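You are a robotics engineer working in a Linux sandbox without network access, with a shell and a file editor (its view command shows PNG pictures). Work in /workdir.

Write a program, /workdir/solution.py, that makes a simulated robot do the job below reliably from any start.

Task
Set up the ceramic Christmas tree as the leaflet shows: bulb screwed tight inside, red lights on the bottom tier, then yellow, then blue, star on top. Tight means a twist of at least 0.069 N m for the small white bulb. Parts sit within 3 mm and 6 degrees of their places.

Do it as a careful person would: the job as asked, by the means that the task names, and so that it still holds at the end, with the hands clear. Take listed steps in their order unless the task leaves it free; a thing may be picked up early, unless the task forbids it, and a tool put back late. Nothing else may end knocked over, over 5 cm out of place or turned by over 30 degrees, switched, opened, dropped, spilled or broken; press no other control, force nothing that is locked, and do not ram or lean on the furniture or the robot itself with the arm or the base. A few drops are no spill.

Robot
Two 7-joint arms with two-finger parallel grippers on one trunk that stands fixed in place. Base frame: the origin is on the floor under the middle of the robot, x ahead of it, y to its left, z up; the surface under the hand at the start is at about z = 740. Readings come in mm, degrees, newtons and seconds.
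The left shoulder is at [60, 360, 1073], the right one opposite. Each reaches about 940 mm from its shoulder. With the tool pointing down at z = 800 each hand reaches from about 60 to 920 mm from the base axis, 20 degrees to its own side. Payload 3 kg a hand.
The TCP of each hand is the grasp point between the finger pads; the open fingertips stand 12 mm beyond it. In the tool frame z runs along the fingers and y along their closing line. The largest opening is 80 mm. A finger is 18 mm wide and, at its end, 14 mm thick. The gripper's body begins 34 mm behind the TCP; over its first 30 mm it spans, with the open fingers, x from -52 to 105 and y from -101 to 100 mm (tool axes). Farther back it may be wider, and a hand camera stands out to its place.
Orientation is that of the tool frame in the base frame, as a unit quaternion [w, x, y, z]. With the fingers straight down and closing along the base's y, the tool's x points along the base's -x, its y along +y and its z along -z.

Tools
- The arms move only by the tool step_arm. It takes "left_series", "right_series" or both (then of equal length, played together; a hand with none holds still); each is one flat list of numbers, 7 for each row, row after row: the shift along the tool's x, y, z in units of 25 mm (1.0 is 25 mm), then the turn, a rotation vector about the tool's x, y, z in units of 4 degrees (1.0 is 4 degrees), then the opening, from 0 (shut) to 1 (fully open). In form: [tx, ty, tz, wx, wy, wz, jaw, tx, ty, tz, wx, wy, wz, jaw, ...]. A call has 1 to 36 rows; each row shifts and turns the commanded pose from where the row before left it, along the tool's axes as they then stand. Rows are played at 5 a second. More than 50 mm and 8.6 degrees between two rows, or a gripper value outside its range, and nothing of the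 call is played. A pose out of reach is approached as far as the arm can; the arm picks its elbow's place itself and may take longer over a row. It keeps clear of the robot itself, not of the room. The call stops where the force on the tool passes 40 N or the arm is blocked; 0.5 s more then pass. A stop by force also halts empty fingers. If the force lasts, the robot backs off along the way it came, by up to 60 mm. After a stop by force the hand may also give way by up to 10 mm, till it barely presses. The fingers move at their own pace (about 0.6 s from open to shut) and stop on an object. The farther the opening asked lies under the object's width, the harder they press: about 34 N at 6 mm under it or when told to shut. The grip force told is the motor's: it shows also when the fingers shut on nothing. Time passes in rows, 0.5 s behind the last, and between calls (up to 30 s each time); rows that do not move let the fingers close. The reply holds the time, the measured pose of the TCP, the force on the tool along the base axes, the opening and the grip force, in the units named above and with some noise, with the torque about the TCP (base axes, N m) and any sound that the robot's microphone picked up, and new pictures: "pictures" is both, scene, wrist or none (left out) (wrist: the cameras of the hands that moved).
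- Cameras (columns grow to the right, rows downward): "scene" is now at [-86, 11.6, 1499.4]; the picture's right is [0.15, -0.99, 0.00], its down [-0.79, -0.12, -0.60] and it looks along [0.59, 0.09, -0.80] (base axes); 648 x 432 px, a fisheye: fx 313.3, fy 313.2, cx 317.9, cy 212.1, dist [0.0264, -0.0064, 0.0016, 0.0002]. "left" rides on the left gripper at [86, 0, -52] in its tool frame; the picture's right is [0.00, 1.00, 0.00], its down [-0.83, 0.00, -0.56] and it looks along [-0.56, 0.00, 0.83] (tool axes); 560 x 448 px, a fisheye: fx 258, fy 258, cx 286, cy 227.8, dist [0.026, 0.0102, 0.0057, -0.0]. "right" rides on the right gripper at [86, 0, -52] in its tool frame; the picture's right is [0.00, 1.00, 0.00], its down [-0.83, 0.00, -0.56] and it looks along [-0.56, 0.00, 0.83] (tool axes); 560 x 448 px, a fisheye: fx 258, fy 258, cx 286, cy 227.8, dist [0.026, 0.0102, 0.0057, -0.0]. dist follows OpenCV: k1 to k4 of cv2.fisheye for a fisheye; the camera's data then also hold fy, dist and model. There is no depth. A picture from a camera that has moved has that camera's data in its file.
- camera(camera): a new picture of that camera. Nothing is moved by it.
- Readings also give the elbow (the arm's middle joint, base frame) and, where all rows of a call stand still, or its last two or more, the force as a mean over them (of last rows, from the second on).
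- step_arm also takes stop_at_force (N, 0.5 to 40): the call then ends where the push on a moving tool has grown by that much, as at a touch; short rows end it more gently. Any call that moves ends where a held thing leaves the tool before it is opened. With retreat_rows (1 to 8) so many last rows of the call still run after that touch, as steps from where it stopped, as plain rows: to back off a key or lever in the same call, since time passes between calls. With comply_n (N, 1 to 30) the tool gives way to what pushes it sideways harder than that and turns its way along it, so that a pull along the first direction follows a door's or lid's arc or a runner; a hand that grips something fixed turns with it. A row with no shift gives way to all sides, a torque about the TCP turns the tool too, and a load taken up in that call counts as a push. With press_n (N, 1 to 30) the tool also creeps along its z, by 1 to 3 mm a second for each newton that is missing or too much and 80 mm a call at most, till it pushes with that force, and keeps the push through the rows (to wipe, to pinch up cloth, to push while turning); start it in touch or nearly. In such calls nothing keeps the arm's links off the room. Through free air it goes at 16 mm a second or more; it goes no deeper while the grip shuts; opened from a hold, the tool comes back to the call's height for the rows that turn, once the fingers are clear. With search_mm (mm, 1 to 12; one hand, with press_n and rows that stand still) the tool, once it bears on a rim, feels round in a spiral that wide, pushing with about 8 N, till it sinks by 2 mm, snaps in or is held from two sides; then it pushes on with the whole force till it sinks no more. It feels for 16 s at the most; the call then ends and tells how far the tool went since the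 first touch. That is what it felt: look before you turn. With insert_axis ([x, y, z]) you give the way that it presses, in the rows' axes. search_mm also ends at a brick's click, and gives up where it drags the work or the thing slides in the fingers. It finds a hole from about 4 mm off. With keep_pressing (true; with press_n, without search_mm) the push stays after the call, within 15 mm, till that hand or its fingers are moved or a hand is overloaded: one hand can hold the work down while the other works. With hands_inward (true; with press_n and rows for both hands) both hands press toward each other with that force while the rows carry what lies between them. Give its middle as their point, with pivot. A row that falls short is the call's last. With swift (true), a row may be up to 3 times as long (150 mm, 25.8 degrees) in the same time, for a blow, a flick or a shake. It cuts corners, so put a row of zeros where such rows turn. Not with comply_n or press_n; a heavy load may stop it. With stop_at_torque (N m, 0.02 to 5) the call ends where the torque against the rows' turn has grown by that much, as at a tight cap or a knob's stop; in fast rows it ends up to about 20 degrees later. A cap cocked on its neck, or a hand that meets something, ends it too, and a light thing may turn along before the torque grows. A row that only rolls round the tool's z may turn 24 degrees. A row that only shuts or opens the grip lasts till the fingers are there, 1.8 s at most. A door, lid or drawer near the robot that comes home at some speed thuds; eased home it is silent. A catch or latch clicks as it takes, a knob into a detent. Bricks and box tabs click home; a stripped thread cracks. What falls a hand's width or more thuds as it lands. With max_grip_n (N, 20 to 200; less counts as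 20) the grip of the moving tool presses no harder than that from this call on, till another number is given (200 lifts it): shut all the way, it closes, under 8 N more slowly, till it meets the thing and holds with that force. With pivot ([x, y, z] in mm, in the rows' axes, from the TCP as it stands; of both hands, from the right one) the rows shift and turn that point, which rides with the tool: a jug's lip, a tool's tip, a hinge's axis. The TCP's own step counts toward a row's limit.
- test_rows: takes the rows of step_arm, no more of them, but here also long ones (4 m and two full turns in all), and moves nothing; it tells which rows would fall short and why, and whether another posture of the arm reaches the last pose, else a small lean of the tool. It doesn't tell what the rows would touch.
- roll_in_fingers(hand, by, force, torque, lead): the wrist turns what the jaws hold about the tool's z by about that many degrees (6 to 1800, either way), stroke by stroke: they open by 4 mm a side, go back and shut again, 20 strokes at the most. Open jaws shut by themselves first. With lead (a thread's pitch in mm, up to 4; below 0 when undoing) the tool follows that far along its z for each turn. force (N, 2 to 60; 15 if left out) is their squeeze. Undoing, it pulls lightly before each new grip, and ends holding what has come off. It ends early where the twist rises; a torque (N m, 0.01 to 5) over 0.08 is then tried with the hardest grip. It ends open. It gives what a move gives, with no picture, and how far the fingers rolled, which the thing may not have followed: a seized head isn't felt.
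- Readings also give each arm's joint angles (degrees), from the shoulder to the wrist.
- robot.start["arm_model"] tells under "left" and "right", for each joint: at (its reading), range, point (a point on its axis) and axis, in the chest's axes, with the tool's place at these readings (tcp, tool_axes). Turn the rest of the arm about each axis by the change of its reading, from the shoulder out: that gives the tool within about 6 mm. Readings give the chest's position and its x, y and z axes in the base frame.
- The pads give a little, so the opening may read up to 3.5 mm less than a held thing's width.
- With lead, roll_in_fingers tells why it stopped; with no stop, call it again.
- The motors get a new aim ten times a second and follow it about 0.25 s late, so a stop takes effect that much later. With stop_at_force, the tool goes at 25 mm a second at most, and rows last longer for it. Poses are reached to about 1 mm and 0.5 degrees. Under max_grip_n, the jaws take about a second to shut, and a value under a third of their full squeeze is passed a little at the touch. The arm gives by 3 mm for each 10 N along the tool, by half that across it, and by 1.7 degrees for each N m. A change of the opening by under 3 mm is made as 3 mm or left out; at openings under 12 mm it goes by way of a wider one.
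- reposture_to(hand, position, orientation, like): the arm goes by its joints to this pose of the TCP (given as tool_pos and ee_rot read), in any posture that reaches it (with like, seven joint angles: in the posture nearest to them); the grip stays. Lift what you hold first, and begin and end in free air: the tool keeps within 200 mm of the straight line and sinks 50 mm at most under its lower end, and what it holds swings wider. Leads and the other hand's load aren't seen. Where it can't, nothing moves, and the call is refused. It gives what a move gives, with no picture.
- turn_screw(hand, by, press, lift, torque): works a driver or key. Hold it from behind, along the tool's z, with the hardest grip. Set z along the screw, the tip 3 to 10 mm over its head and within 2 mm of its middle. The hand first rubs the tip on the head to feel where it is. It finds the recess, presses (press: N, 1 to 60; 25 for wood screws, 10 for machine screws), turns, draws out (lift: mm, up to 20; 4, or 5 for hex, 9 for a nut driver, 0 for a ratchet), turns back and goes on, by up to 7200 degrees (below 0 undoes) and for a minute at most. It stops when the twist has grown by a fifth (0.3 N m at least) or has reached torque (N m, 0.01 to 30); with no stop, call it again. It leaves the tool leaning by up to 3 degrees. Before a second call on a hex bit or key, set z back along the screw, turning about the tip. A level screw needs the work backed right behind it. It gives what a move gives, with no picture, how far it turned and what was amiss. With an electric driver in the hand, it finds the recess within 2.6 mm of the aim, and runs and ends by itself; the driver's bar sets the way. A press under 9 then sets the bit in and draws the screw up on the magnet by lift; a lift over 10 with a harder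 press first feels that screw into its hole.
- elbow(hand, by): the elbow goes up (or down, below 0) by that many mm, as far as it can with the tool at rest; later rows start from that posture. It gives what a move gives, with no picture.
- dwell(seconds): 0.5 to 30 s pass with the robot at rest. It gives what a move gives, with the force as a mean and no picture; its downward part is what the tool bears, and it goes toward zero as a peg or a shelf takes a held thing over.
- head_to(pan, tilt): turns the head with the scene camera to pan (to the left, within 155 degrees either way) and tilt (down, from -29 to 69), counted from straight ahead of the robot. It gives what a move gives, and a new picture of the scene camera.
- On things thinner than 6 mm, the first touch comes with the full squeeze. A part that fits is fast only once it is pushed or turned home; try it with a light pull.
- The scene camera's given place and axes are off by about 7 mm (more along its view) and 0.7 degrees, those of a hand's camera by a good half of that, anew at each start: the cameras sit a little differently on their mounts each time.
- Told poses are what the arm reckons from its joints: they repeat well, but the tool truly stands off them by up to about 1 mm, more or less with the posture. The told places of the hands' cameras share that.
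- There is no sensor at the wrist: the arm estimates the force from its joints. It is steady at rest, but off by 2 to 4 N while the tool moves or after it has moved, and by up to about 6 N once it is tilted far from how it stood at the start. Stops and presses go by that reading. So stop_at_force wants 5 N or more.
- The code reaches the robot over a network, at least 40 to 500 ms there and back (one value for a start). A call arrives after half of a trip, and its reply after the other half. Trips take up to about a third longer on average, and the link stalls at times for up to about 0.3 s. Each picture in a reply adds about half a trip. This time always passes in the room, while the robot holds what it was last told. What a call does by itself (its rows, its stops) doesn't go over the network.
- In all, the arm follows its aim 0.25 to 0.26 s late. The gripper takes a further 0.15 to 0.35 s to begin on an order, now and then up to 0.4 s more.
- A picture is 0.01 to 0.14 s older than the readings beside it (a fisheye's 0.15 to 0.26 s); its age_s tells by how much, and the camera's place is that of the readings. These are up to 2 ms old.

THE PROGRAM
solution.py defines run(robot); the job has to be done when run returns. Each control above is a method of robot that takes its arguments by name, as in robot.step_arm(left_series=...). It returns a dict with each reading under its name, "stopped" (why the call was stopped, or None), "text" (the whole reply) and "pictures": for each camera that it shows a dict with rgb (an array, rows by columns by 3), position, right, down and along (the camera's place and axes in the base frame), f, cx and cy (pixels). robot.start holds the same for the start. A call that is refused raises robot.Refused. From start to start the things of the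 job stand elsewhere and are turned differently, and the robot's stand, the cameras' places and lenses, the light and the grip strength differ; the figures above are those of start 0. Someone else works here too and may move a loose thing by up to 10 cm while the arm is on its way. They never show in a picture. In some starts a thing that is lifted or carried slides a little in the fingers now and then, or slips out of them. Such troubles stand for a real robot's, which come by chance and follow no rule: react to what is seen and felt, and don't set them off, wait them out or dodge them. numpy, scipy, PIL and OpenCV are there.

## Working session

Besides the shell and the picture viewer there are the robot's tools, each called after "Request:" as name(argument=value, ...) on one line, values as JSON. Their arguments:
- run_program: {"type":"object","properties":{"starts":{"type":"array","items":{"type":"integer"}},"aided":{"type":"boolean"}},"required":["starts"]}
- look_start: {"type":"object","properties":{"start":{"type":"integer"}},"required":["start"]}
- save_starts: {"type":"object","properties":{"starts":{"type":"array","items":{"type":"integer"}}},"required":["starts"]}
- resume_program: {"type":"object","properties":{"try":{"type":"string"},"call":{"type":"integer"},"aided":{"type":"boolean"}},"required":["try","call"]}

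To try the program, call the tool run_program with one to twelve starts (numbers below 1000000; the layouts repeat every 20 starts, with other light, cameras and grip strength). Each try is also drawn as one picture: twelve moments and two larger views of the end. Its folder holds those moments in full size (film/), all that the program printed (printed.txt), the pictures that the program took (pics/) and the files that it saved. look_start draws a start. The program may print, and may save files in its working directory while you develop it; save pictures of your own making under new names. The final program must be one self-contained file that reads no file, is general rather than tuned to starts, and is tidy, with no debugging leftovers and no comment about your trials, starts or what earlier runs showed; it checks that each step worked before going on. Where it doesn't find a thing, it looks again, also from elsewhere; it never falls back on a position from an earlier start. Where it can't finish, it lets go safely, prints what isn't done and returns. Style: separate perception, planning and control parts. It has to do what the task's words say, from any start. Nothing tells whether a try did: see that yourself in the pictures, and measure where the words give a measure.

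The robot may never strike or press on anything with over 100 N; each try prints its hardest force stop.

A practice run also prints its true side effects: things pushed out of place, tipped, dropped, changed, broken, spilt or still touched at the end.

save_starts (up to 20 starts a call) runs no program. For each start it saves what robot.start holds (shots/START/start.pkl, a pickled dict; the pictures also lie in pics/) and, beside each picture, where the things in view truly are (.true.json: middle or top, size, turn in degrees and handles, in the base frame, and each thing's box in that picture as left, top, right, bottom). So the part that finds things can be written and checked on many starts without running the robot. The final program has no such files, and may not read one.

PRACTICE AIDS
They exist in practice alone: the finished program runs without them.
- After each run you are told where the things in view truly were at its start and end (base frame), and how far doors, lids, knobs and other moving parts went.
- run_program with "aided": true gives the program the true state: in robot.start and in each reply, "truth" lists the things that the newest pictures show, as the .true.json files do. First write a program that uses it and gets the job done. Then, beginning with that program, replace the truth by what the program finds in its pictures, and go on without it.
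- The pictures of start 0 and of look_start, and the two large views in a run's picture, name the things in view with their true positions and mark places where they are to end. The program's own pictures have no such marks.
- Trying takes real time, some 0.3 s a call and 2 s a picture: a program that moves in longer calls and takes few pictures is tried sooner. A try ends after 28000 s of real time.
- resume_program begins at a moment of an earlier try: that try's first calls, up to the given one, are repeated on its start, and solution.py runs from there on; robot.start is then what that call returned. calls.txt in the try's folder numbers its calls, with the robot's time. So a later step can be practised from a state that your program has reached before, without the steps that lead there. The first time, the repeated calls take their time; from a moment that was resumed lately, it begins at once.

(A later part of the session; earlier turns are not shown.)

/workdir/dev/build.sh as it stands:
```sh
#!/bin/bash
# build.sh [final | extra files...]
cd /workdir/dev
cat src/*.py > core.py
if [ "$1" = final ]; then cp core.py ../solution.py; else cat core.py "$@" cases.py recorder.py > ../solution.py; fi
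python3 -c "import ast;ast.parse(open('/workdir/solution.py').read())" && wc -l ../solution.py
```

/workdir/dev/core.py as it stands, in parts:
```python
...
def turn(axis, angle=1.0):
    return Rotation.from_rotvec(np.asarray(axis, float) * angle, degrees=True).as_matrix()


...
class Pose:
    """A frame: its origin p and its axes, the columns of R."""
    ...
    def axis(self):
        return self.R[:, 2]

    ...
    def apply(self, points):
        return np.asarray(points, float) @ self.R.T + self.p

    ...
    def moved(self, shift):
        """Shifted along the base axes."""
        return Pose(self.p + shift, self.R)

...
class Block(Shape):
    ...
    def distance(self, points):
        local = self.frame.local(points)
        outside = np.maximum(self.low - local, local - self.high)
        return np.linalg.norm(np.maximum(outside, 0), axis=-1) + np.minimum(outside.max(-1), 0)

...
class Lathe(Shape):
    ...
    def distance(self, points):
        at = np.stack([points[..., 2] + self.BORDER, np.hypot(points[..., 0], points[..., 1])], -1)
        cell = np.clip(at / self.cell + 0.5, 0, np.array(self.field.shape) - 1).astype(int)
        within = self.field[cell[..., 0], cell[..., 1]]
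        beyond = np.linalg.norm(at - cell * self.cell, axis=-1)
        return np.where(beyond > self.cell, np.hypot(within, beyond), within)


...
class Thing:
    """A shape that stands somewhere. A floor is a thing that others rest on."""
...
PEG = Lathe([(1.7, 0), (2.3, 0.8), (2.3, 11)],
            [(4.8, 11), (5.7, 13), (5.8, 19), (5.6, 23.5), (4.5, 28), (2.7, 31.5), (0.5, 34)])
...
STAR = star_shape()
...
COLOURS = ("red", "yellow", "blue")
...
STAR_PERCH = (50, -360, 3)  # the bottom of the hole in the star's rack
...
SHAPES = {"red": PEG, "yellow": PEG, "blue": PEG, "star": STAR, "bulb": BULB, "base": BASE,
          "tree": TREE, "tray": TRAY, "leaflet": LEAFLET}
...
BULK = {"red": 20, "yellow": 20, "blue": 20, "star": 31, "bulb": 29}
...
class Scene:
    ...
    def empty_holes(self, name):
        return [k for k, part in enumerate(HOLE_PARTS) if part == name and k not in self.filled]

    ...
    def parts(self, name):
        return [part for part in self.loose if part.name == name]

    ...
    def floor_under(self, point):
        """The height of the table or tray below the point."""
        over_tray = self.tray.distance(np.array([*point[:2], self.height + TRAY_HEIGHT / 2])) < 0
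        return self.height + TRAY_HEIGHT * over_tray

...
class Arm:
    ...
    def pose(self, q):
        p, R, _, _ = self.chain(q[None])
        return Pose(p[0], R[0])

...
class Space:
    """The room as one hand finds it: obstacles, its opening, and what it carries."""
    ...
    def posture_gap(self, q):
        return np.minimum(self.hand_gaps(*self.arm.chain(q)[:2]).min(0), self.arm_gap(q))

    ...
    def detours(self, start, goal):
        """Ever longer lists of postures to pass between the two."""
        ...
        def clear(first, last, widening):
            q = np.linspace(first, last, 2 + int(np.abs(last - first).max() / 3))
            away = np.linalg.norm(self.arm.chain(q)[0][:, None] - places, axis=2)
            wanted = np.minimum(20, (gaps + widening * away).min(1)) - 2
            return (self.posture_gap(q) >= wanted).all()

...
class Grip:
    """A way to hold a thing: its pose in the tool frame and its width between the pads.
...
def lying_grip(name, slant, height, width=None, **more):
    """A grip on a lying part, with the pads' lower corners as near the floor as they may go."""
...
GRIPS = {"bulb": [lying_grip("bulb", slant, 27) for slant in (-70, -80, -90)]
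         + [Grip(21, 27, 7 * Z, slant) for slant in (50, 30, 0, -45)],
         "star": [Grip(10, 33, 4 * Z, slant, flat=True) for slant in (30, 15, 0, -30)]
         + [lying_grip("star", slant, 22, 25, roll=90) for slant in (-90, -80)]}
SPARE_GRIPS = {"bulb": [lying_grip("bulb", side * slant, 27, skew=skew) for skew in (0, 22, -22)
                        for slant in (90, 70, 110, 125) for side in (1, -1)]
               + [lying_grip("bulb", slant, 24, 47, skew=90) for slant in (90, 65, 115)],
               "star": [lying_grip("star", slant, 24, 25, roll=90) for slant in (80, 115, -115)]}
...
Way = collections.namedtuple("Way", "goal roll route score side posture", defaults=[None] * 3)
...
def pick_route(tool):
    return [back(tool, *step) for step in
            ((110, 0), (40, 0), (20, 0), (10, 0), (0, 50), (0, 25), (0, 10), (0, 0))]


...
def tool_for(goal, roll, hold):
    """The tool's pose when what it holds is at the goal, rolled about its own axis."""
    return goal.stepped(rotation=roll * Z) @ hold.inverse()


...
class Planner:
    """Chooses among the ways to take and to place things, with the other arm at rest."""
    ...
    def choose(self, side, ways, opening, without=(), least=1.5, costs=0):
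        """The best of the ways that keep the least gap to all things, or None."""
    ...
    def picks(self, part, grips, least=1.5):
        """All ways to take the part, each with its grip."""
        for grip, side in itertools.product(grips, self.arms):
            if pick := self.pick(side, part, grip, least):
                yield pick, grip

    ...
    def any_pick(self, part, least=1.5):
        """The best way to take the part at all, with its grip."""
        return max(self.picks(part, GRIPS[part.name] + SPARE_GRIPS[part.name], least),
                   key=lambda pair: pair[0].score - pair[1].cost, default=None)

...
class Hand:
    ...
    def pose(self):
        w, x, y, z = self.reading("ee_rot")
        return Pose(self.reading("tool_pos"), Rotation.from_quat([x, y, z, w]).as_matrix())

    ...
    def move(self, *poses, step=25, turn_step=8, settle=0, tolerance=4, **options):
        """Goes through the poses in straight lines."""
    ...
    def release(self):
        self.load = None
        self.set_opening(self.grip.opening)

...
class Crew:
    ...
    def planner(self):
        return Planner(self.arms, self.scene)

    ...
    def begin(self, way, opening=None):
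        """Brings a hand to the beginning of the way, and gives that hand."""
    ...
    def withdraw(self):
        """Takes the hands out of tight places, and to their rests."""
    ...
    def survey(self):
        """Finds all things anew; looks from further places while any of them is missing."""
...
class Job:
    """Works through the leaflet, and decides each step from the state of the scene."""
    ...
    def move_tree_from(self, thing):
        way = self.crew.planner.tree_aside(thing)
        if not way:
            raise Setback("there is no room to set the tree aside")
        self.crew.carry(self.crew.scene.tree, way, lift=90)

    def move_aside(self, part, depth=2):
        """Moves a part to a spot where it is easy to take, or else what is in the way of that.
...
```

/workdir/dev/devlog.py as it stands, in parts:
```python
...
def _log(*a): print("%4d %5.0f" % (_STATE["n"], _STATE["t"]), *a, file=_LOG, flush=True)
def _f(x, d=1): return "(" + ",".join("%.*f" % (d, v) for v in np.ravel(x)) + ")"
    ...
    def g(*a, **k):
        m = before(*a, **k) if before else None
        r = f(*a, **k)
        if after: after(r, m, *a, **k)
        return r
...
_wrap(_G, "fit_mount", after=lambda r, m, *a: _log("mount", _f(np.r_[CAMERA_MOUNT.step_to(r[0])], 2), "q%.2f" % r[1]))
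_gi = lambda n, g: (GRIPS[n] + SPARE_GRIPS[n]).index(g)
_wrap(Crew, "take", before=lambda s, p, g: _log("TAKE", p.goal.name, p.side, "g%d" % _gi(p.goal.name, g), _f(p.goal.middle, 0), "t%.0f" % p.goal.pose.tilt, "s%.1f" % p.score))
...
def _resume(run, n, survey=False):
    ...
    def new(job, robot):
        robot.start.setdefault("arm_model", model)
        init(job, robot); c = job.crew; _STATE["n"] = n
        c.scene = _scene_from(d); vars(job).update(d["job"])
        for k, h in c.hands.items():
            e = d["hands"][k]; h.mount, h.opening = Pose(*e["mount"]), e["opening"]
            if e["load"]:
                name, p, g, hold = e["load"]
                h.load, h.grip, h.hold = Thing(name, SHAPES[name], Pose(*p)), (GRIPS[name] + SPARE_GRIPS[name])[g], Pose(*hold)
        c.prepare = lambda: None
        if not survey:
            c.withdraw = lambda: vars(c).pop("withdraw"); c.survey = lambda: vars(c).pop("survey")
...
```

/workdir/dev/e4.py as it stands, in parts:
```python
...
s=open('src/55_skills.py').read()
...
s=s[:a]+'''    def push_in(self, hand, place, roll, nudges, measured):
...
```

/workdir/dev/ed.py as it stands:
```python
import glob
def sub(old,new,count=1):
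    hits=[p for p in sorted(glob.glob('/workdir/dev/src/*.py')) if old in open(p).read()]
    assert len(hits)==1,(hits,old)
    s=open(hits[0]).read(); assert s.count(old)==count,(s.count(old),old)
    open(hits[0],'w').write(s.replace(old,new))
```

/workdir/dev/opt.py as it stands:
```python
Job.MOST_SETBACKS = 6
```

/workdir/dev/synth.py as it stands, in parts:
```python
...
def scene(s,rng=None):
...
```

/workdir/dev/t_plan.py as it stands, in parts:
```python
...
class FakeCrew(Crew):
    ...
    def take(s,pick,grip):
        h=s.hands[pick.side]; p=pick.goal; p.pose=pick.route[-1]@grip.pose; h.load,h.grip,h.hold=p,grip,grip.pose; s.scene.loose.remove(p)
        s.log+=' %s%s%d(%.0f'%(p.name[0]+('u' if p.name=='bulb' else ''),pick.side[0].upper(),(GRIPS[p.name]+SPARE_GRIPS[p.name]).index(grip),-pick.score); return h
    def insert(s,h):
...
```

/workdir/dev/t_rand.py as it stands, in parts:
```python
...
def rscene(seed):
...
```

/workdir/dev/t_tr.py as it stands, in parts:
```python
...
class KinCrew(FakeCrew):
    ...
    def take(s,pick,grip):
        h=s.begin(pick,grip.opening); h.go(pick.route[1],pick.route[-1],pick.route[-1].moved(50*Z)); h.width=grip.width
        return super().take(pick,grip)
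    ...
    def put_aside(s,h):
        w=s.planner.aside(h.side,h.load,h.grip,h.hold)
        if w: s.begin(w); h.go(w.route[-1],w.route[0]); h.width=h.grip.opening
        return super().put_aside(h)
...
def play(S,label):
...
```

View /workdir/dev/a.png

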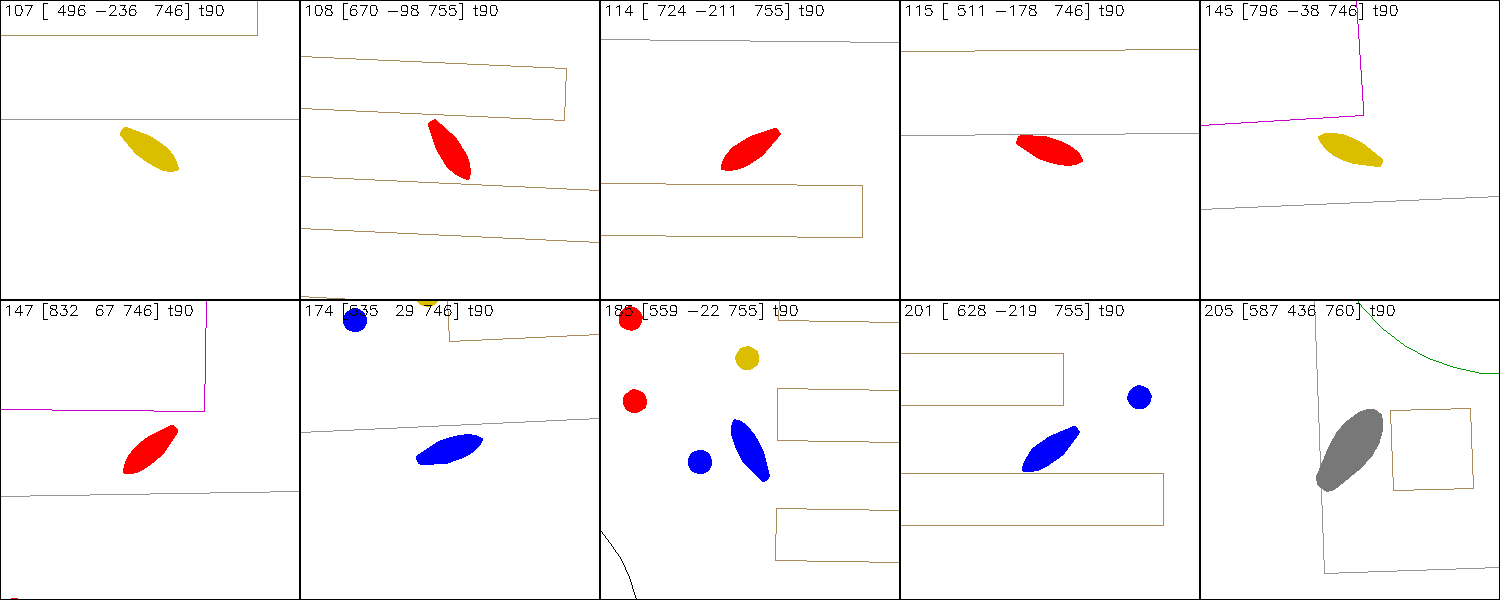

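```bash
cd /workdir/dev; export OMP_NUM_THREADS=1 OPENBLAS_NUM_THREADS=1; python3 - <<'E'
from ed import sub
sub('''        self.width, self.height, self.cost = width, height, min(abs(skew), 45) / 10
        self.opening, self.flat = width + 9 + abs(skew) % 90 / 3, flat
''','''        self.height, self.flat, self.cost = height, flat, min(abs(skew), 45) / 10
        self.widths, self.opening = (width - 4.5, width + 3), width + 9 + abs(skew) % 90 / 3
''')
sub('''# Grips with which a part can be put in its place, and further ones that only serve to move it.
''','''def rough_grips(name):
    """Grips at any skew round the middle of a lying part, which may turn as the fingers close."""
    points = np.vstack(SHAPES[name].pieces)
    for skew, (slant, shift) in itertools.product(range(0, 360, 15), (
            (90, 0), (90, 4), (90, -4), (75, 0), (105, 0), (60, 0), (120, 0))):
        grip = lying_grip(name, slant, points[:, 2].max() / 2, skew=skew, roll=90 * (name == "star"))
        grip.pose = grip.pose.moved(shift * X)
        span = 2 * np.abs(grip.pose.apply(points)[:, 1]).max()
        grip.widths, grip.opening = (grip.widths[0], span + 3), span + 8
        grip.cost = abs(shift) / 4 + 2 * abs(np.sin(np.radians(2 * skew)))
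        yield grip


# Grips with which a part can be put in its place, and further ones that only serve to move it.
''')
sub('''CARRYING_GRIPS = {''','''ROUGH_GRIPS = {name: list(rough_grips(name)) for name in BULK}
CARRYING_GRIPS = {''')
sub('''    def any_pick(self, part, least=1.5):
        """The best way to take the part at all, with its grip."""
        return max(self.picks(part, GRIPS[part.name] + SPARE_GRIPS[part.name], least),
                   key=lambda pair: pair[0].score - pair[1].cost, default=None)

    def obstacle_to(self, part):
        """A loose part or the tree that has to go before the part can be taken, or None."""
        near = [thing for thing in (*self.scene.loose, self.scene.tree)
                if thing is not part and thing.distance(part.middle) < 200]
        near.sort(key=lambda thing: (thing is self.scene.tree, thing.distance(part.middle)))
        for count, thing in enumerate(near, 1):
            if Planner(self.arms, self.scene, near[:count]).any_pick(part):
                return thing
        return None
''','''    def best_pick(self, part, grips, least=1.5):
        """The best way to take the part at all, with its grip."""
        return max(self.picks(part, grips, least),
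                   key=lambda pair: pair[0].score - pair[1].cost, default=None)

    def obstacle_to(self, part, grips):
        """A loose part or the tree that has to go before the part can be taken, or None."""
        def frees(count):
            return any(Planner(self.arms, self.scene, near[:count]).picks(part, grips))

        near = [thing for thing in (*self.scene.loose, self.scene.tree)
                if thing is not part and thing.distance(part.middle) < 200]
        near.sort(key=lambda thing: (thing is self.scene.tree, thing.distance(part.middle)))
        if not frees(len(near)):
            return None
        return next((thing for count, thing in enumerate(near, 1) if frees(count)), None)
''')
sub('''        planner = self.crew.planner
        found = planner.any_pick(part)
        obstacle = None if found else planner.obstacle_to(part)
        if obstacle is self.crew.scene.tree:
            self.move_tree_from(part)
            return True
        if obstacle and depth and self.move_aside(obstacle, depth - 1):
            return True
        found = found or planner.any_pick(part, least=0.4)
        if found and (hand := self.crew.take(*found)):
            self.crew.put_aside(hand)
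        return bool(found)
''','''        planner = self.crew.planner
        for grips in (GRIPS[part.name] + SPARE_GRIPS[part.name], ROUGH_GRIPS[part.name]):
            found = planner.best_pick(part, grips)
            obstacle = None if found else planner.obstacle_to(part, grips)
            if obstacle is self.crew.scene.tree:
                self.move_tree_from(part)
                return True
            if obstacle and depth and self.move_aside(obstacle, depth - 1):
                return True
            if found := found or planner.best_pick(part, grips, least=0.4):
                if hand := self.crew.take(*found):
                    self.crew.put_aside(hand)
                return True
        return False
''')
sub("if not -4.5 < self.width - grip.width < 3:","if not grip.widths[0] < self.width < grip.widths[1]:")
sub("if hand.width < grip.width - 5:","if hand.width < grip.widths[0]:")
sub('''        host = scene.base if part.name == "bulb" else scene.tree
''','''        if hand.grip not in GRIPS[part.name]:
            return False
        host = scene.base if part.name == "bulb" else scene.tree
''')
sub('''        grip, ways = CARRYING_GRIPS[thing.name], []
''','''        if thing is self.scene.tree and not self.scene.empty_holes("star"):
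            return None     # the hand would come down on the star
        grip, ways = CARRYING_GRIPS[thing.name], []
''')
E
grep -n "grip.width\b\|any_pick" src/*.py t_*.py devlog.py
sed -i 's/(GRIPS\[n\] + SPARE_GRIPS\[n\])/(GRIPS[n] + SPARE_GRIPS[n] + ROUGH_GRIPS[n])/; s/(GRIPS\[name\] + SPARE_GRIPS\[name\])\[g\]/(GRIPS[name] + SPARE_GRIPS[name] + ROUGH_GRIPS[name])[g]/' devlog.py
sed -i 's/(GRIPS\[p.name\]+SPARE_GRIPS\[p.name\])/(GRIPS[p.name]+SPARE_GRIPS[p.name]+ROUGH_GRIPS[p.name])/' t_plan.py
sed -i 's/h.width=grip.width$/h.width=grip.widths[0]+4.5/' t_tr.py
./build.sh devlog.py opt.py
(python3 t_rand.py 107 108 114 115 145 > o1.txt 2>&1 &  python3 t_rand.py 147 174 185 201 205 155 > o2.txt 2>&1; wait); cat o1.txt o2.txt
```

```text
src/50_control.py:49:        return float(self.reading("grip_width"))
t_c2.py:10:        if t.distance(p.middle)<150 and not t.floor: print(t.name,bool(Planner(ARMS,S,[t]).any_pick(p)),end='; ')
t_tr.py:19:        h=s.begin(pick,grip.opening); h.go(pick.route[1],pick.route[-1],pick.route[-1].moved(50*Z)); h.width=grip.width
2390 ../solution.py
107 [ 0 33  5  4] slowest 0.3 asides 3 trees 1  24s
108 [ 0 35  8  5] slowest 0.4 asides 4 trees 1  30s
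114 [ 0 27 11  7  1] slowest 0.4 asides 3 trees 3  32s
115 [ 0 34 13  2] slowest 0.5 asides 4 trees 2  34s
145 [ 0 25  9  5] slowest 0.3 asides 2 trees 1  26s
147 [ 0 31  3  4  2] slowest 0.6 asides 2 trees 1  25s
174 [ 0 26 12  8] slowest 0.5 asides 4 trees 4  39s
185 [ 0 25 10  6] slowest 0.5 asides 1 trees 1  23s
201 [ 0 36  4  5] slowest 0.3 asides 3 trees 2  29s
205 [ 0 31 10  7] slowest 0.3 asides 3 trees 3  31s
155 [0 7 4 2 1] slowest 4.4 asides 0 trees 1  !!! there is no free way for the arm after buL0(1,0) TREEl[222,-40|0] rL0(2,1) rL0(1,1) rR0(0,2) rR7(1,1) rR7(1,3) 14s
```

```bash
cd /workdir/dev; export OMP_NUM_THREADS=1 OPENBLAS_NUM_THREADS=1; cat > x3.py <<'E'
from t_rand import *
import t_tr
np.set_printoptions(precision=0,suppress=True,linewidth=200)
orig=Space.transit
def tr(s,a,b):
    try: return orig(s,a,b)
    except Setback:
        print('start',a,s.arm.pose(a).p,s.arm.pose(a).axis*100,'goal',b,s.arm.pose(b).p,s.arm.pose(b).axis*100,'gaps',s.posture_gap(np.array([a,b])))
        for w in itertools.islice(s.detours(a,b),16):
            print([ (s.posture_gap(np.linspace(x,y,30)).min().round(), int(s.posture_gap(np.linspace(x,y,30)).argmin())) for x,y in itertools.pairwise([a,*w,b])])
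        for t in s.things:
            if t.name in('tree','leaflet'): print(t.name,t.pose.p)
        raise
Space.transit=tr
play(rscene(int(sys.argv[1])),0)
E
python3 x3.py 155
```

```text
start [ 69.  55.   6.  60. -53.  74. -71.] [419. 337. 932.] [ 67. -22. -71.] goal [-17. -46. -10. 147.  -7.  79. -23.] [ 330. -520. 1150.] [   0.   -0. -100.] gaps [30. 30.]
[(np.float64(9.0), 3)]
[(np.float64(5.0), 29), (np.float64(-7.0), 1)]
[(np.float64(10.0), 3), (np.float64(30.0), 0)]
[(np.float64(5.0), 29), (np.float64(-7.0), 1), (np.float64(30.0), 0)]
[(np.float64(-12.0), 29), (np.float64(-12.0), 1)]
[(np.float64(10.0), 3), (np.float64(30.0), 0)]
[(np.float64(-12.0), 29), (np.float64(-12.0), 1), (np.float64(30.0), 0)]
[(np.float64(-24.0), 23), (np.float64(-21.0), 0)]
[(np.float64(10.0), 3), (np.float64(30.0), 0)]
[(np.float64(-24.0), 23), (np.float64(-21.0), 0), (np.float64(30.0), 0)]
[(np.float64(-57.0), 29), (np.float64(-57.0), 0)]
[(np.float64(12.0), 3), (np.float64(30.0), 0)]
[(np.float64(-57.0), 29), (np.float64(-57.0), 0), (np.float64(30.0), 0)]
[(np.float64(-46.0), 22), (np.float64(-17.0), 0)]
[(np.float64(17.0), 2), (np.float64(30.0), 0)]
[(np.float64(-46.0), 22), (np.float64(-17.0), 0), (np.float64(30.0), 0)]
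leaflet [781. 109. 740.]
tree [525. 276. 783.]
0 [0 7 4 2 1] slowest 4.6 asides 0 trees 1  !!! there is no free way for the arm after buL0(1,0) TREEl[222,-40|0] rL0(2,1) rL0(1,1) rR0(0,2) rR7(1,1) rR7(1,3) 16s
```

```bash
cd /workdir/dev; export OMP_NUM_THREADS=1 OPENBLAS_NUM_THREADS=1; python3 - <<'E'
from ed import sub
sub("def clear(first, last, widening):","def clear(first, last):")
sub("wanted = np.minimum(20, (gaps + widening * away).min(1)) - 2","wanted = np.minimum(ample, (gaps + widening * away).min(1)) - 2")
sub('''        for widening, count in ((0.1, 40), (0, 160)):''','''        for widening, ample, count in ((0.1, 20, 40), (0, 20, 100), (0, 8, 160)):''')
sub("if all(clear(*leg, widening) for leg","if all(clear(*leg) for leg")
sub("self.limits[3, 0], self.limits[5, 0] = 25, 16","self.limits[3, 0], self.limits[5, 0] = 30, 16")
E
./build.sh devlog.py opt.py
(python3 t_tr.py 0 1 2 3 4 5 6 7 8 9 > o1.txt 2>&1 &  (python3 t_rand.py 155; python3 t_tr.py 10 11 12 13 14 15 16 17 18 19) > o2.txt 2>&1; wait); cat o1.txt o2.txt; grep -E "!!|stopped|TAKE star" ../runs/034_start112/log.txt | cut -c1-150
```

```text
2390 ../solution.py
0 [ 0 24  9  6] slowest 0.4 asides 2 trees 1  22s
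1 [ 0 32  9  7] slowest 0.5 asides 5 trees 2  40s
2 [ 0 29 13  6] slowest 0.4 asides 6 trees 2  37s
3 [ 0 36  4  7] slowest 0.5 asides 2 trees 3  27s
4 [ 0 27  7  5] slowest 0.3 asides 1 trees 2  18s
5 [ 0 30  5  5] slowest 0.3 asides 1 trees 1  20s
6 [ 0 30  4  6] slowest 0.6 asides 0 trees 1  17s
7 [ 0 26  7  4] slowest 0.6 asides 0 trees 1  15s
8 [ 0 27  7  7] slowest 0.4 asides 1 trees 2  26s
9 [ 0 27  8  4] slowest 0.4 asides 0 trees 4  23s
155 [ 0 24  7  3  1] slowest 7.1 asides 0 trees 1  21s
10 [ 0 29  7  5] slowest 0.4 asides 1 trees 4  20s
11 [ 0 26 10  4] slowest 0.4 asides 2 trees 1  19s
12 [ 0 29  6  5] slowest 0.4 asides 1 trees 4  28s
13 [ 0 28  8  3] slowest 0.4 asides 0 trees 2  16s
14 [ 0 22  9  7] slowest 0.4 asides 0 trees 1  16s
15 [ 0 26 11  7] slowest 0.4 asides 1 trees 2  21s
16 [ 0 20  8  7  2] slowest 0.5 asides 0 trees 5  25s
17 [ 0 27  4  5  2] slowest 0.4 asides 2 trees 1  24s
18 [ 0 30 13  7] slowest 0.5 asides 5 trees 1  38s
19 [ 0 22 10  4] slowest 0.3 asides 0 trees 1  14s
  99   288    stopped: the twist at the wrist rose to the torque asked for
 562  1154 TAKE star right g0 (690,-231,780) t0 s-0.3
 613  1257 !! the right arm doesn't reach there q0.75
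 648  1325 TAKE star left g0 (467,-230,769) t0 s-1.4
```

```bash
cd /workdir/dev; cat > mess.py <<'E'

# ---- development only: lays parts down in awkward places before the job
def _lay(crew, part, grips, goals):
    for _ in range(3):
        found = crew.planner.best_pick(part, grips)
        if not found: return False
        if hand := crew.take(*found): break
    else: return False
    for goal in goals:
        tools = [tool_for(goal, roll, hand.hold) for roll in ((0,) if part.name == "star" else Planner.ROLLS)]
        ways = [Way(goal, 0, pick_route(t)) for t in tools if t.axis[2] < -0.6]
        if way := crew.planner.choose(hand.side, ways, hand.grip.opening): break
    else:
        crew.put_aside(hand); return False
    crew.begin(way); tool = way.route[-1]
    hand.move(tool.moved(50 * Z), tool); hand.release(); hand.move(tool.moved(50 * Z))
    part.pose = way.goal; crew.scene.loose.append(part); _log("LAID", part.name, _f(part.middle, 0)); return True
def _mess(crew, pegs):
    S = crew.scene; g = np.random.default_rng(int(abs(S.tray.pose.p[0]) * 1000)); U = g.uniform
    def nasty(name):
        for _ in range(4000):
            c = S.tray.pose.apply((U(-150, 80), U(-390, -120), 0)); R = turn(Z, U(0, 360)) @ turn(Y, 90)
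            c[2] = S.floor_under(c) + 5.8; t = Thing(name, PEG, Pose(c - 20 * R[:, 2], R))
            walls = S.racks + ([S.tray] if c[2] < S.height + 9 else [])
            d = min(w.distance(t.points()).min() for w in walls)
            if 1 < d < 3 and all(o.distance(t.middle) > 30 for o in S.loose) and not any(Planner(crew.arms, S, S.loose).picks(t, GRIPS[name] + SPARE_GRIPS[name], 1.0)):
                yield t.pose.moved((6 if c[2] < S.height + 9 else 12) * Z)
    def toppled():
        for _ in range(4000):
            c = S.tray.pose.apply(STAR_PERCH) + (U(-200, 30), U(-90, 300), 0); c[2] = S.floor_under(c) + 4
            t = Thing("star", STAR, Pose(c, turn(Z, U(0, 360)) @ turn(X, 25)))
            if all(o.distance(t.middle) > 45 for o in S.loose + [S.tree, S.base]): yield t.pose
    star = S.parts("star")[0]
    _lay(crew, star, GRIPS["star"][:4], itertools.islice(toppled(), 30))
    done = 0
    for part in g.permutation(np.array([p for p in S.loose if p.name in COLOURS and p.pose.tilt < 10], object)):
        if done < pegs:
            done += _lay(crew, part, [Grip(11.6, 20, 8 * Z, s) for s in (45, -45)], itertools.islice(nasty(part.name), 8))
_gi = lambda n, g: (GRIPS[n] + SPARE_GRIPS[n] + ROUGH_GRIPS[n] + [g]).index(g)
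_step = Job.step
def _first(job):
    Job.step = _step
    try: _mess(job.crew, 3)
    finally: job.crew.withdraw()
    job.crew.survey()
    _log("LYING", [(p.name, _f(p.middle, 0), int(p.pose.tilt)) for p in job.crew.scene.loose if p.pose.tilt > 10])
Job.step = _first
Job.MOST_SETBACKS = 10
E
./build.sh devlog.py mess.py
```

```text
2437 ../solution.py
```

Request:
run_program(starts=[0,6,11,14,17,24,27,33])

```text
start 0: the program ran to its end; ended at 2116 s after 977 calls; force stops 0; side effects: none; picture: runs/035_start0/film.png
truly, at the start (base frame, mm): tree base middle [552.0, -7.0, 770.0], turned -117.0 degrees; ceramic tree middle [494.0, 219.0, 842.0], turned 27.0 degrees; red peg light middle [476.0, -182.0, 766.0], turned 146.0 degrees; red peg light middle [717.0, -135.0, 766.0], turned -9.0 degrees; red peg light middle [642.0, -395.0, 757.0], turned 80.0 degrees; red peg light middle [665.0, -102.0, 766.0], turned -177.0 degrees; red peg light middle [434.0, -302.0, 757.0], turned 46.0 degrees; yellow peg light middle [494.0, -133.0, 766.0], turned 51.0 degrees; yellow peg light middle [498.0, -396.0, 757.0], turned -76.0 degrees; yellow peg light middle [717.0, 1.0, 766.0], turned -162.0 degrees; yellow peg light middle [552.0, -320.0, 766.0], turned -100.0 degrees; blue peg light middle [456.0, -140.0, 757.0], turned 53.0 degrees; blue peg light middle [701.0, -48.0, 766.0], turned 36.0 degrees; blue peg light middle [487.0, -227.0, 766.0], turned -99.0 degrees; orange star middle [640.0, -330.0, 780.0], turned -90.0 degrees; small white bulb middle [675.0, 197.0, 759.0], turned 1.0 degrees
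truly, at the end (base frame, mm): tree base middle [551.0, -7.0, 770.0], turned -117.0 degrees; ceramic tree middle [551.0, -9.0, 876.0], turned -12.0 degrees; red peg light middle [469.0, -16.0, 805.0], turned -13.0 degrees; red peg light middle [623.0, -49.0, 805.0], turned 142.0 degrees; red peg light middle [534.0, -88.0, 805.0], turned -6.0 degrees; red peg light middle [518.0, 69.0, 805.0], turned -115.0 degrees; red peg light middle [614.0, 49.0, 805.0], turned 17.0 degrees; yellow peg light middle [602.0, 25.0, 847.0], turned -103.0 degrees; yellow peg light middle [519.0, 44.0, 847.0], turned 62.0 degrees; yellow peg light middle [501.0, -39.0, 847.0], turned 168.0 degrees; yellow peg light middle [584.0, -58.0, 847.0], turned -171.0 degrees; blue peg light middle [590.0, 5.0, 887.0], turned -27.0 degrees; blue peg light middle [522.0, 20.0, 887.0], turned -108.0 degrees; blue peg light middle [543.0, -46.0, 887.0], turned -22.0 degrees; orange star middle [614.0, -265.0, 754.0], turned 175.0 degrees
Looking again: the left arm doesn't reach there.
Looking again: the left arm doesn't reach there.
Looking again: the left arm doesn't reach there.
Looking again: the bulb is not where it was.
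Looking again: the star part is not where it was.
Looking again: the fingers met something at the yellow part.
Looking again: no hand can take a star part.
Looking again: no hand can take a star part.
Looking again: no hand can take a star part.
Looking again: no hand can take a star part.
Looking again: no hand can take a star part.
Not done: star
real 2088 s, cpu 377 s

start 6: the program ran to its end; ended at 3252 s after 1311 calls; force stops 0; side effects: none; picture: runs/035_start6/film.png
truly, at the start (base frame, mm): tree base middle [458.0, 112.0, 770.0], turned -79.0 degrees; ceramic tree middle [645.0, 201.0, 842.0], turned 1.0 degrees; red peg light middle [597.0, -292.0, 766.0], turned 85.0 degrees; red peg light middle [701.0, 12.0, 766.0], turned 146.0 degrees; red peg light middle [665.0, 68.0, 766.0], turned 21.0 degrees; red peg light middle [557.0, -167.0, 766.0], turned 80.0 degrees; red peg light middle [511.0, -329.0, 766.0], turned 166.0 degrees; yellow peg light middle [520.0, -33.0, 766.0], turned -97.0 degrees; yellow peg light middle [570.0, -2.0, 766.0], turned 13.0 degrees; yellow peg light middle [681.0, -228.0, 766.0], turned 100.0 degrees; yellow peg light middle [693.0, -52.0, 766.0], turned 166.0 degrees; blue peg light middle [624.0, -190.0, 766.0], turned 4.0 degrees; blue peg light middle [619.0, -318.0, 766.0], turned -105.0 degrees; blue peg light middle [646.0, -8.0, 766.0], turned 95.0 degrees; orange star middle [656.0, -282.0, 780.0], turned -88.0 degrees; small white bulb middle [560.0, 488.0, 759.0], turned 56.0 degrees
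truly, at the end (base frame, mm): tree base middle [498.0, 100.0, 770.0], turned -79.0 degrees; ceramic tree middle [498.0, 98.0, 876.0], turned 0.0 degrees; red peg light middle [577.0, 74.0, 805.0], turned -95.0 degrees; red peg light middle [449.0, 167.0, 805.0], turned -126.0 degrees; red peg light middle [418.0, 74.0, 805.0], turned 94.0 degrees; red peg light middle [498.0, 16.0, 805.0], turned 135.0 degrees; yellow peg light middle [455.0, 142.0, 847.0], turned 23.0 degrees; yellow peg light middle [682.0, -228.0, 766.0], turned 100.0 degrees; yellow peg light middle [540.0, 57.0, 847.0], turned -89.0 degrees; blue peg light middle [434.0, -306.0, 757.0], turned 3.0 degrees; blue peg light middle [375.0, -354.0, 757.0], turned -76.0 degrees; blue peg light middle [430.0, -232.0, 757.0], turned -114.0 degrees; orange star middle [488.0, -143.0, 754.0], turned -152.0 degrees
Looking again: the right arm didn't arrive.
Looking again: the right arm doesn't reach there.
Looking again: the fingers met something at the yellow part.
Looking again: the fingers met something at the yellow part.
Looking again: the fingers met something at the yellow part.
Looking again: the fingers met something at the yellow part.
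Looking again: the fingers met something at the yellow part.
Looking again: the fingers met something at the yellow part.
Looking again: the fingers met something at the yellow part.
Looking again: the fingers met something at the yellow part.
Looking again: the fingers met something at the yellow part.
Not done: yellow, blue, star
real 3175 s, cpu 907 s

start 11: the program ran to its end; ended at 2144 s after 918 calls; force stops 0; side effects: none; picture: runs/035_start11/film.png
truly, at the start (base frame, mm): tree base middle [494.0, -32.0, 770.0], turned -47.0 degrees; ceramic tree middle [480.0, 181.0, 842.0], turned 77.0 degrees; red peg light middle [656.0, -35.0, 766.0], turned 144.0 degrees; red peg light middle [596.0, -254.0, 766.0], turned 103.0 degrees; red peg light middle [730.0, -192.0, 757.0], turned -110.0 degrees; red peg light middle [485.0, -140.0, 766.0], turned -126.0 degrees; red peg light middle [446.0, -337.0, 757.0], turned 59.0 degrees; yellow peg light middle [541.0, -296.0, 766.0], turned 97.0 degrees; yellow peg light middle [691.0, -28.0, 766.0], turned -158.0 degrees; yellow peg light middle [673.0, -381.0, 766.0], turned -102.0 degrees; yellow peg light middle [719.0, -229.0, 766.0], turned 131.0 degrees; blue peg light middle [610.0, -358.0, 766.0], turned -105.0 degrees; blue peg light middle [744.0, -124.0, 746.0], turned -102.0 degrees; blue peg light middle [710.0, -278.0, 766.0], turned 113.0 degrees; orange star middle [640.0, -380.0, 780.0], turned -90.0 degrees; small white bulb middle [563.0, 385.0, 759.0], turned -52.0 degrees
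truly, at the end (base frame, mm): tree base middle [493.0, -32.0, 770.0], turned -47.0 degrees; ceramic tree middle [494.0, -33.0, 876.0], turned 77.0 degrees; red peg light middle [437.0, 30.0, 805.0], turned 152.0 degrees; red peg light middle [573.0, -50.0, 805.0], turned 90.0 degrees; red peg light middle [534.0, 40.0, 805.0], turned -135.0 degrees; red peg light middle [416.0, -65.0, 805.0], turned 148.0 degrees; red peg light middle [500.0, -115.0, 805.0], turned 61.0 degrees; yellow peg light middle [442.0, -64.0, 847.0], turned -105.0 degrees; yellow peg light middle [542.0, 0.0, 847.0], turned 158.0 degrees; yellow peg light middle [525.0, -83.0, 847.0], turned -161.0 degrees; yellow peg light middle [719.0, -229.0, 766.0], turned 131.0 degrees; blue peg light middle [610.0, -358.0, 766.0], turned -105.0 degrees; blue peg light middle [744.0, -124.0, 746.0], turned -102.0 degrees; blue peg light middle [415.0, -413.0, 757.0], turned 175.0 degrees; orange star middle [580.0, -412.0, 754.0], turned -12.0 degrees
Looking again: the left arm doesn't reach there.
Looking again: the fingers met something at the yellow part.
Looking again: the fingers met something at the yellow part.
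Looking again: the fingers met something at the yellow part.
Looking again: the yellow is not where it was.
Looking again: the yellow part is not where it was.
Looking again: the fingers met something at the yellow part.
Looking again: the fingers met something at the yellow part.
Looking again: the fingers met something at the yellow part.
Looking again: the fingers met something at the yellow part.
Looking again: the fingers met something at the yellow part.
Not done: yellow, blue, star
real 1895 s, cpu 356 s

start 14: the program ran to its end; ended at 1893 s after 1006 calls; force stops 0; side effects: none; picture: runs/035_start14/film.png
truly, at the start (base frame, mm): tree base middle [581.0, -15.0, 770.0], turned -91.0 degrees; ceramic tree middle [597.0, 178.0, 842.0], turned 59.0 degrees; red peg light middle [701.0, -333.0, 766.0], turned 69.0 degrees; red peg light middle [568.0, -129.0, 766.0], turned -162.0 degrees; red peg light middle [615.0, -221.0, 766.0], turned 59.0 degrees; red peg light middle [634.0, -422.0, 766.0], turned 171.0 degrees; red peg light middle [447.0, -340.0, 757.0], turned -74.0 degrees; yellow peg light middle [693.0, -155.0, 766.0], turned 83.0 degrees; yellow peg light middle [462.0, -149.0, 757.0], turned 131.0 degrees; yellow peg light middle [471.0, -211.0, 766.0], turned -16.0 degrees; yellow peg light middle [689.0, -248.0, 766.0], turned -45.0 degrees; blue peg light middle [550.0, -220.0, 755.0], turned -90.0 degrees; blue peg light middle [529.0, -97.0, 766.0], turned -130.0 degrees; blue peg light middle [685.0, -208.0, 766.0], turned -69.0 degrees; orange star middle [641.0, -376.0, 780.0], turned -91.0 degrees; small white bulb middle [528.0, 396.0, 759.0], turned 132.0 degrees
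truly, at the end (base frame, mm): tree base middle [580.0, -15.0, 770.0], turned -92.0 degrees; ceramic tree middle [580.0, -17.0, 876.0], turned 18.0 degrees; red peg light middle [606.0, -94.0, 805.0], turned 12.0 degrees; red peg light middle [512.0, -65.0, 805.0], turned -148.0 degrees; red peg light middle [604.0, 63.0, 805.0], turned 146.0 degrees; red peg light middle [512.0, 32.0, 805.0], turned 80.0 degrees; yellow peg light middle [526.0, 11.0, 847.0], turned -33.0 degrees; yellow peg light middle [553.0, -69.0, 847.0], turned 164.0 degrees; yellow peg light middle [606.0, 38.0, 847.0], turned 17.0 degrees; yellow peg light middle [633.0, -42.0, 847.0], turned -10.0 degrees; blue peg light middle [592.0, -53.0, 887.0], turned 63.0 degrees; blue peg light middle [540.0, -8.0, 887.0], turned -143.0 degrees; blue peg light middle [606.0, 15.0, 887.0], turned -67.0 degrees; orange star middle [444.0, -404.0, 748.0], turned 39.0 degrees
Looking again: the left arm doesn't reach there.
Looking again: the left arm didn't arrive.
Looking again: no hand can take a star part.
Looking again: no hand can take a star part.
Looking again: no hand can take a star part.
Looking again: no hand can take a star part.
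Looking again: no hand can take a star part.
Looking again: no hand can take a star part.
Looking again: no hand can take a star part.
Looking again: no hand can take a star part.
Looking again: no hand can take a star part.
Not done: star
real 1862 s, cpu 264 s

start 17: the program ran to its end; ended at 2069 s after 1032 calls; force stops 0; side effects: none; picture: runs/035_start17/film.png
truly, at the start (base frame, mm): tree base middle [506.0, -14.0, 770.0], turned 171.0 degrees; ceramic tree middle [598.0, 202.0, 842.0], turned -89.0 degrees; red peg light middle [698.0, -402.0, 766.0], turned -127.0 degrees; red peg light middle [725.0, -199.0, 766.0], turned 22.0 degrees; red peg light middle [625.0, -306.0, 766.0], turned -28.0 degrees; red peg light middle [620.0, -180.0, 766.0], turned -130.0 degrees; red peg light middle [427.0, -302.0, 746.0], turned -64.0 degrees; yellow peg light middle [688.0, -129.0, 766.0], turned -48.0 degrees; yellow peg light middle [697.0, -171.0, 766.0], turned -69.0 degrees; yellow peg light middle [715.0, -232.0, 766.0], turned 109.0 degrees; yellow peg light middle [473.0, -258.0, 766.0], turned -104.0 degrees; blue peg light middle [611.0, 82.0, 766.0], turned -4.0 degrees; blue peg light middle [690.0, 42.0, 766.0], turned 174.0 degrees; blue peg light middle [741.0, -80.0, 747.0], turned 105.0 degrees; orange star middle [652.0, -372.0, 780.0], turned -89.0 degrees; small white bulb middle [561.0, 362.0, 759.0], turned -8.0 degrees
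truly, at the end (base frame, mm): tree base middle [505.0, -13.0, 770.0], turned 172.0 degrees; ceramic tree middle [502.0, -12.0, 876.0], turned -129.0 degrees; red peg light middle [433.0, -57.0, 805.0], turned -69.0 degrees; red peg light middle [524.0, -93.0, 805.0], turned 88.0 degrees; red peg light middle [586.0, -18.0, 805.0], turned -52.0 degrees; red peg light middle [439.0, 40.0, 805.0], turned -36.0 degrees; red peg light middle [533.0, 64.0, 805.0], turned 128.0 degrees; yellow peg light middle [443.0, -19.0, 847.0], turned -118.0 degrees; yellow peg light middle [509.0, -72.0, 847.0], turned 73.0 degrees; yellow peg light middle [497.0, 47.0, 847.0], turned -114.0 degrees; yellow peg light middle [563.0, -7.0, 847.0], turned 82.0 degrees; blue peg light middle [496.0, -52.0, 887.0], turned -146.0 degrees; blue peg light middle [540.0, 2.0, 887.0], turned 90.0 degrees; blue peg light middle [472.0, 12.0, 887.0], turned 67.0 degrees; orange star middle [404.0, -347.0, 745.0], turned -130.0 degrees
Looking again: the left arm didn't arrive.
Looking again: the red part slipped out of the fingers.
Looking again: no hand can take a star part.
Looking again: no hand can take a star part.
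Looking again: no hand can take a star part.
Looking again: no hand can take a star part.
Looking again: no hand can take a star part.
Looking again: no hand can take a star part.
Looking again: no hand can take a star part.
Looking again: the star part slipped out of the fingers.
Looking again: the fingers didn't get hold of the star part.
Not done: star
real 1902 s, cpu 255 s

start 24: the program ran to its end; ended at 2843 s after 1353 calls; force stops 1, the hardest at 40 N; side effects: none; picture: runs/035_start24/film.png
truly, at the start (base frame, mm): tree base middle [618.0, 5.0, 770.0], turned -88.0 degrees; ceramic tree middle [666.0, 293.0, 842.0], turned -45.0 degrees; red peg light middle [615.0, -368.0, 766.0], turned 149.0 degrees; red peg light middle [754.0, -193.0, 766.0], turned -117.0 degrees; red peg light middle [654.0, -110.0, 766.0], turned 114.0 degrees; red peg light middle [647.0, -349.0, 766.0], turned -158.0 degrees; red peg light middle [470.0, -357.0, 757.0], turned 87.0 degrees; yellow peg light middle [762.0, -74.0, 766.0], turned -63.0 degrees; yellow peg light middle [715.0, -307.0, 766.0], turned 163.0 degrees; yellow peg light middle [756.0, -329.0, 766.0], turned 139.0 degrees; yellow peg light middle [730.0, -391.0, 766.0], turned -155.0 degrees; blue peg light middle [503.0, 21.0, 757.0], turned -42.0 degrees; blue peg light middle [716.0, -245.0, 766.0], turned 177.0 degrees; blue peg light middle [563.0, -112.0, 766.0], turned -114.0 degrees; orange star middle [698.0, -353.0, 780.0], turned -88.0 degrees; small white bulb middle [628.0, 97.0, 759.0], turned 163.0 degrees
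truly, at the end (base frame, mm): tree base middle [618.0, 5.0, 770.0], turned -88.0 degrees; ceramic tree middle [617.0, 6.0, 876.0], turned -101.0 degrees; red peg light middle [676.0, -55.0, 805.0], turned 139.0 degrees; red peg light middle [538.0, 21.0, 805.0], turned -26.0 degrees; red peg light middle [609.0, 88.0, 805.0], turned -110.0 degrees; red peg light middle [579.0, -67.0, 805.0], turned 1.0 degrees; yellow peg light middle [669.0, 39.0, 847.0], turned -73.0 degrees; yellow peg light middle [586.0, 55.0, 847.0], turned 31.0 degrees; yellow peg light middle [569.0, -29.0, 847.0], turned -28.0 degrees; yellow peg light middle [653.0, -44.0, 847.0], turned -147.0 degrees; blue peg light middle [632.0, -32.0, 887.0], turned -176.0 degrees; blue peg light middle [580.0, 13.0, 887.0], turned -166.0 degrees; blue peg light middle [645.0, 35.0, 887.0], turned -64.0 degrees; orange star middle [529.0, -248.0, 754.0], turned -130.0 degrees
Looking again: the left arm doesn't reach there.
Looking again: the red is not where it was.
Looking again: the fingers met something at the yellow part.
Looking again: the fingers met something at the yellow part.
Looking again: the fingers met something at the yellow part.
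Looking again: the fingers met something at the yellow part.
Looking again: the fingers met something at the yellow part.
Looking again: the fingers met something at the yellow part.
Looking again: no hand can take a star part.
Looking again: no star part is in sight.
Looking again: no star part is in sight.
Not done: star
real 2644 s, cpu 475 s

start 27: the program ran to its end; ended at 2655 s after 1188 calls; force stops 0; side effects: none; picture: runs/035_start27/film.png
truly, at the start (base frame, mm): tree base middle [517.0, 122.0, 770.0], turned -134.0 degrees; ceramic tree middle [567.0, 359.0, 842.0], turned 12.0 degrees; red peg light middle [560.0, 11.0, 766.0], turned 101.0 degrees; red peg light middle [478.0, -350.0, 757.0], turned -80.0 degrees; red peg light middle [477.0, -46.0, 766.0], turned 55.0 degrees; red peg light middle [654.0, 14.0, 766.0], turned -120.0 degrees; red peg light middle [465.0, -259.0, 757.0], turned -111.0 degrees; yellow peg light middle [593.0, -312.0, 766.0], turned 117.0 degrees; yellow peg light middle [605.0, -6.0, 766.0], turned 166.0 degrees; yellow peg light middle [584.0, -253.0, 766.0], turned -119.0 degrees; yellow peg light middle [699.0, -110.0, 766.0], turned 120.0 degrees; blue peg light middle [612.0, -149.0, 766.0], turned -155.0 degrees; blue peg light middle [615.0, -184.0, 766.0], turned 117.0 degrees; blue peg light middle [645.0, 57.0, 766.0], turned -154.0 degrees; orange star middle [650.0, -256.0, 780.0], turned -85.0 degrees; small white bulb middle [451.0, 241.0, 759.0], turned -132.0 degrees
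truly, at the end (base frame, mm): tree base middle [517.0, 122.0, 770.0], turned -134.0 degrees; ceramic tree middle [516.0, 120.0, 876.0], turned -30.0 degrees; red peg light middle [435.0, 138.0, 805.0], turned -60.0 degrees; red peg light middle [508.0, 203.0, 805.0], turned -102.0 degrees; red peg light middle [475.0, 49.0, 805.0], turned 100.0 degrees; red peg light middle [572.0, 60.0, 805.0], turned 120.0 degrees; yellow peg light middle [574.0, 137.0, 847.0], turned 42.0 degrees; yellow peg light middle [532.0, 63.0, 847.0], turned 136.0 degrees; yellow peg light middle [458.0, 106.0, 847.0], turned 137.0 degrees; yellow peg light middle [501.0, 179.0, 847.0], turned -78.0 degrees; blue peg light middle [557.0, 121.0, 887.0], turned 25.0 degrees; blue peg light middle [497.0, 156.0, 887.0], turned -168.0 degrees; blue peg light middle [496.0, 87.0, 887.0], turned 26.0 degrees; orange star middle [430.0, -157.0, 745.0], turned 119.0 degrees
Looking again: the left arm doesn't reach there.
Looking again: the bulb is not where it was.
Looking again: the left arm doesn't reach there.
Looking again: the left arm doesn't reach there.
Looking again: the left arm didn't arrive.
Looking again: the fingers didn't get hold of the yellow part.
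Looking again: no star part is in sight.
Looking again: no star part is in sight.
Looking again: no star part is in sight.
Looking again: no star part is in sight.
Looking again: no star part is in sight.
Not done: star
real 2724 s, cpu 618 s

start 33: the program ran to its end; ended at 3242 s after 1477 calls; force stops 0; side effects: none; picture: runs/035_start33/film.png
truly, at the start (base frame, mm): tree base middle [629.0, -27.0, 770.0], turned -152.0 degrees; ceramic tree middle [587.0, 282.0, 842.0], turned -101.0 degrees; red peg light middle [470.0, 105.0, 766.0], turned 0.0 degrees; red peg light middle [600.0, -329.0, 766.0], turned 102.0 degrees; red peg light middle [479.0, 34.0, 766.0], turned 51.0 degrees; red peg light middle [545.0, -239.0, 755.0], turned -89.0 degrees; red peg light middle [439.0, -321.0, 757.0], turned -172.0 degrees; yellow peg light middle [482.0, -182.0, 766.0], turned -168.0 degrees; yellow peg light middle [685.0, -350.0, 766.0], turned -7.0 degrees; yellow peg light middle [703.0, -300.0, 766.0], turned 84.0 degrees; yellow peg light middle [457.0, -28.0, 757.0], turned 42.0 degrees; blue peg light middle [709.0, 138.0, 766.0], turned -76.0 degrees; blue peg light middle [654.0, -372.0, 766.0], turned 125.0 degrees; blue peg light middle [599.0, -382.0, 766.0], turned 110.0 degrees; orange star middle [640.0, -330.0, 780.0], turned -90.0 degrees; small white bulb middle [593.0, 483.0, 750.0], turned -134.0 degrees
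truly, at the end (base frame, mm): tree base middle [629.0, -28.0, 770.0], turned -152.0 degrees; ceramic tree middle [628.0, -28.0, 876.0], turned -66.0 degrees; red peg light middle [639.0, -109.0, 805.0], turned -54.0 degrees; red peg light middle [711.0, -44.0, 805.0], turned 15.0 degrees; red peg light middle [554.0, -61.0, 805.0], turned 160.0 degrees; red peg light middle [574.0, 34.0, 805.0], turned -132.0 degrees; yellow peg light middle [686.0, -48.0, 847.0], turned -113.0 degrees; yellow peg light middle [608.0, -83.0, 847.0], turned -72.0 degrees; yellow peg light middle [651.0, 29.0, 847.0], turned 111.0 degrees; yellow peg light middle [574.0, -6.0, 847.0], turned -159.0 degrees; blue peg light middle [634.0, 13.0, 887.0], turned 159.0 degrees; blue peg light middle [662.0, -50.0, 887.0], turned -150.0 degrees; blue peg light middle [593.0, -44.0, 887.0], turned 59.0 degrees; orange star middle [399.0, -210.0, 745.0], turned 91.0 degrees
Looking again: the left arm didn't arrive.
Looking again: the fingers met something at the yellow part.
Looking again: no star part is in sight.
Looking again: no star part is in sight.
Looking again: no star part is in sight.
Looking again: no star part is in sight.
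Looking again: no star part is in sight.
Looking again: the fingers didn't get hold of the star part.
Looking again: no star part is in sight.
Looking again: no star part is in sight.
Looking again: no star part is in sight.
Not done: star
real 3032 s, cpu 625 s
```

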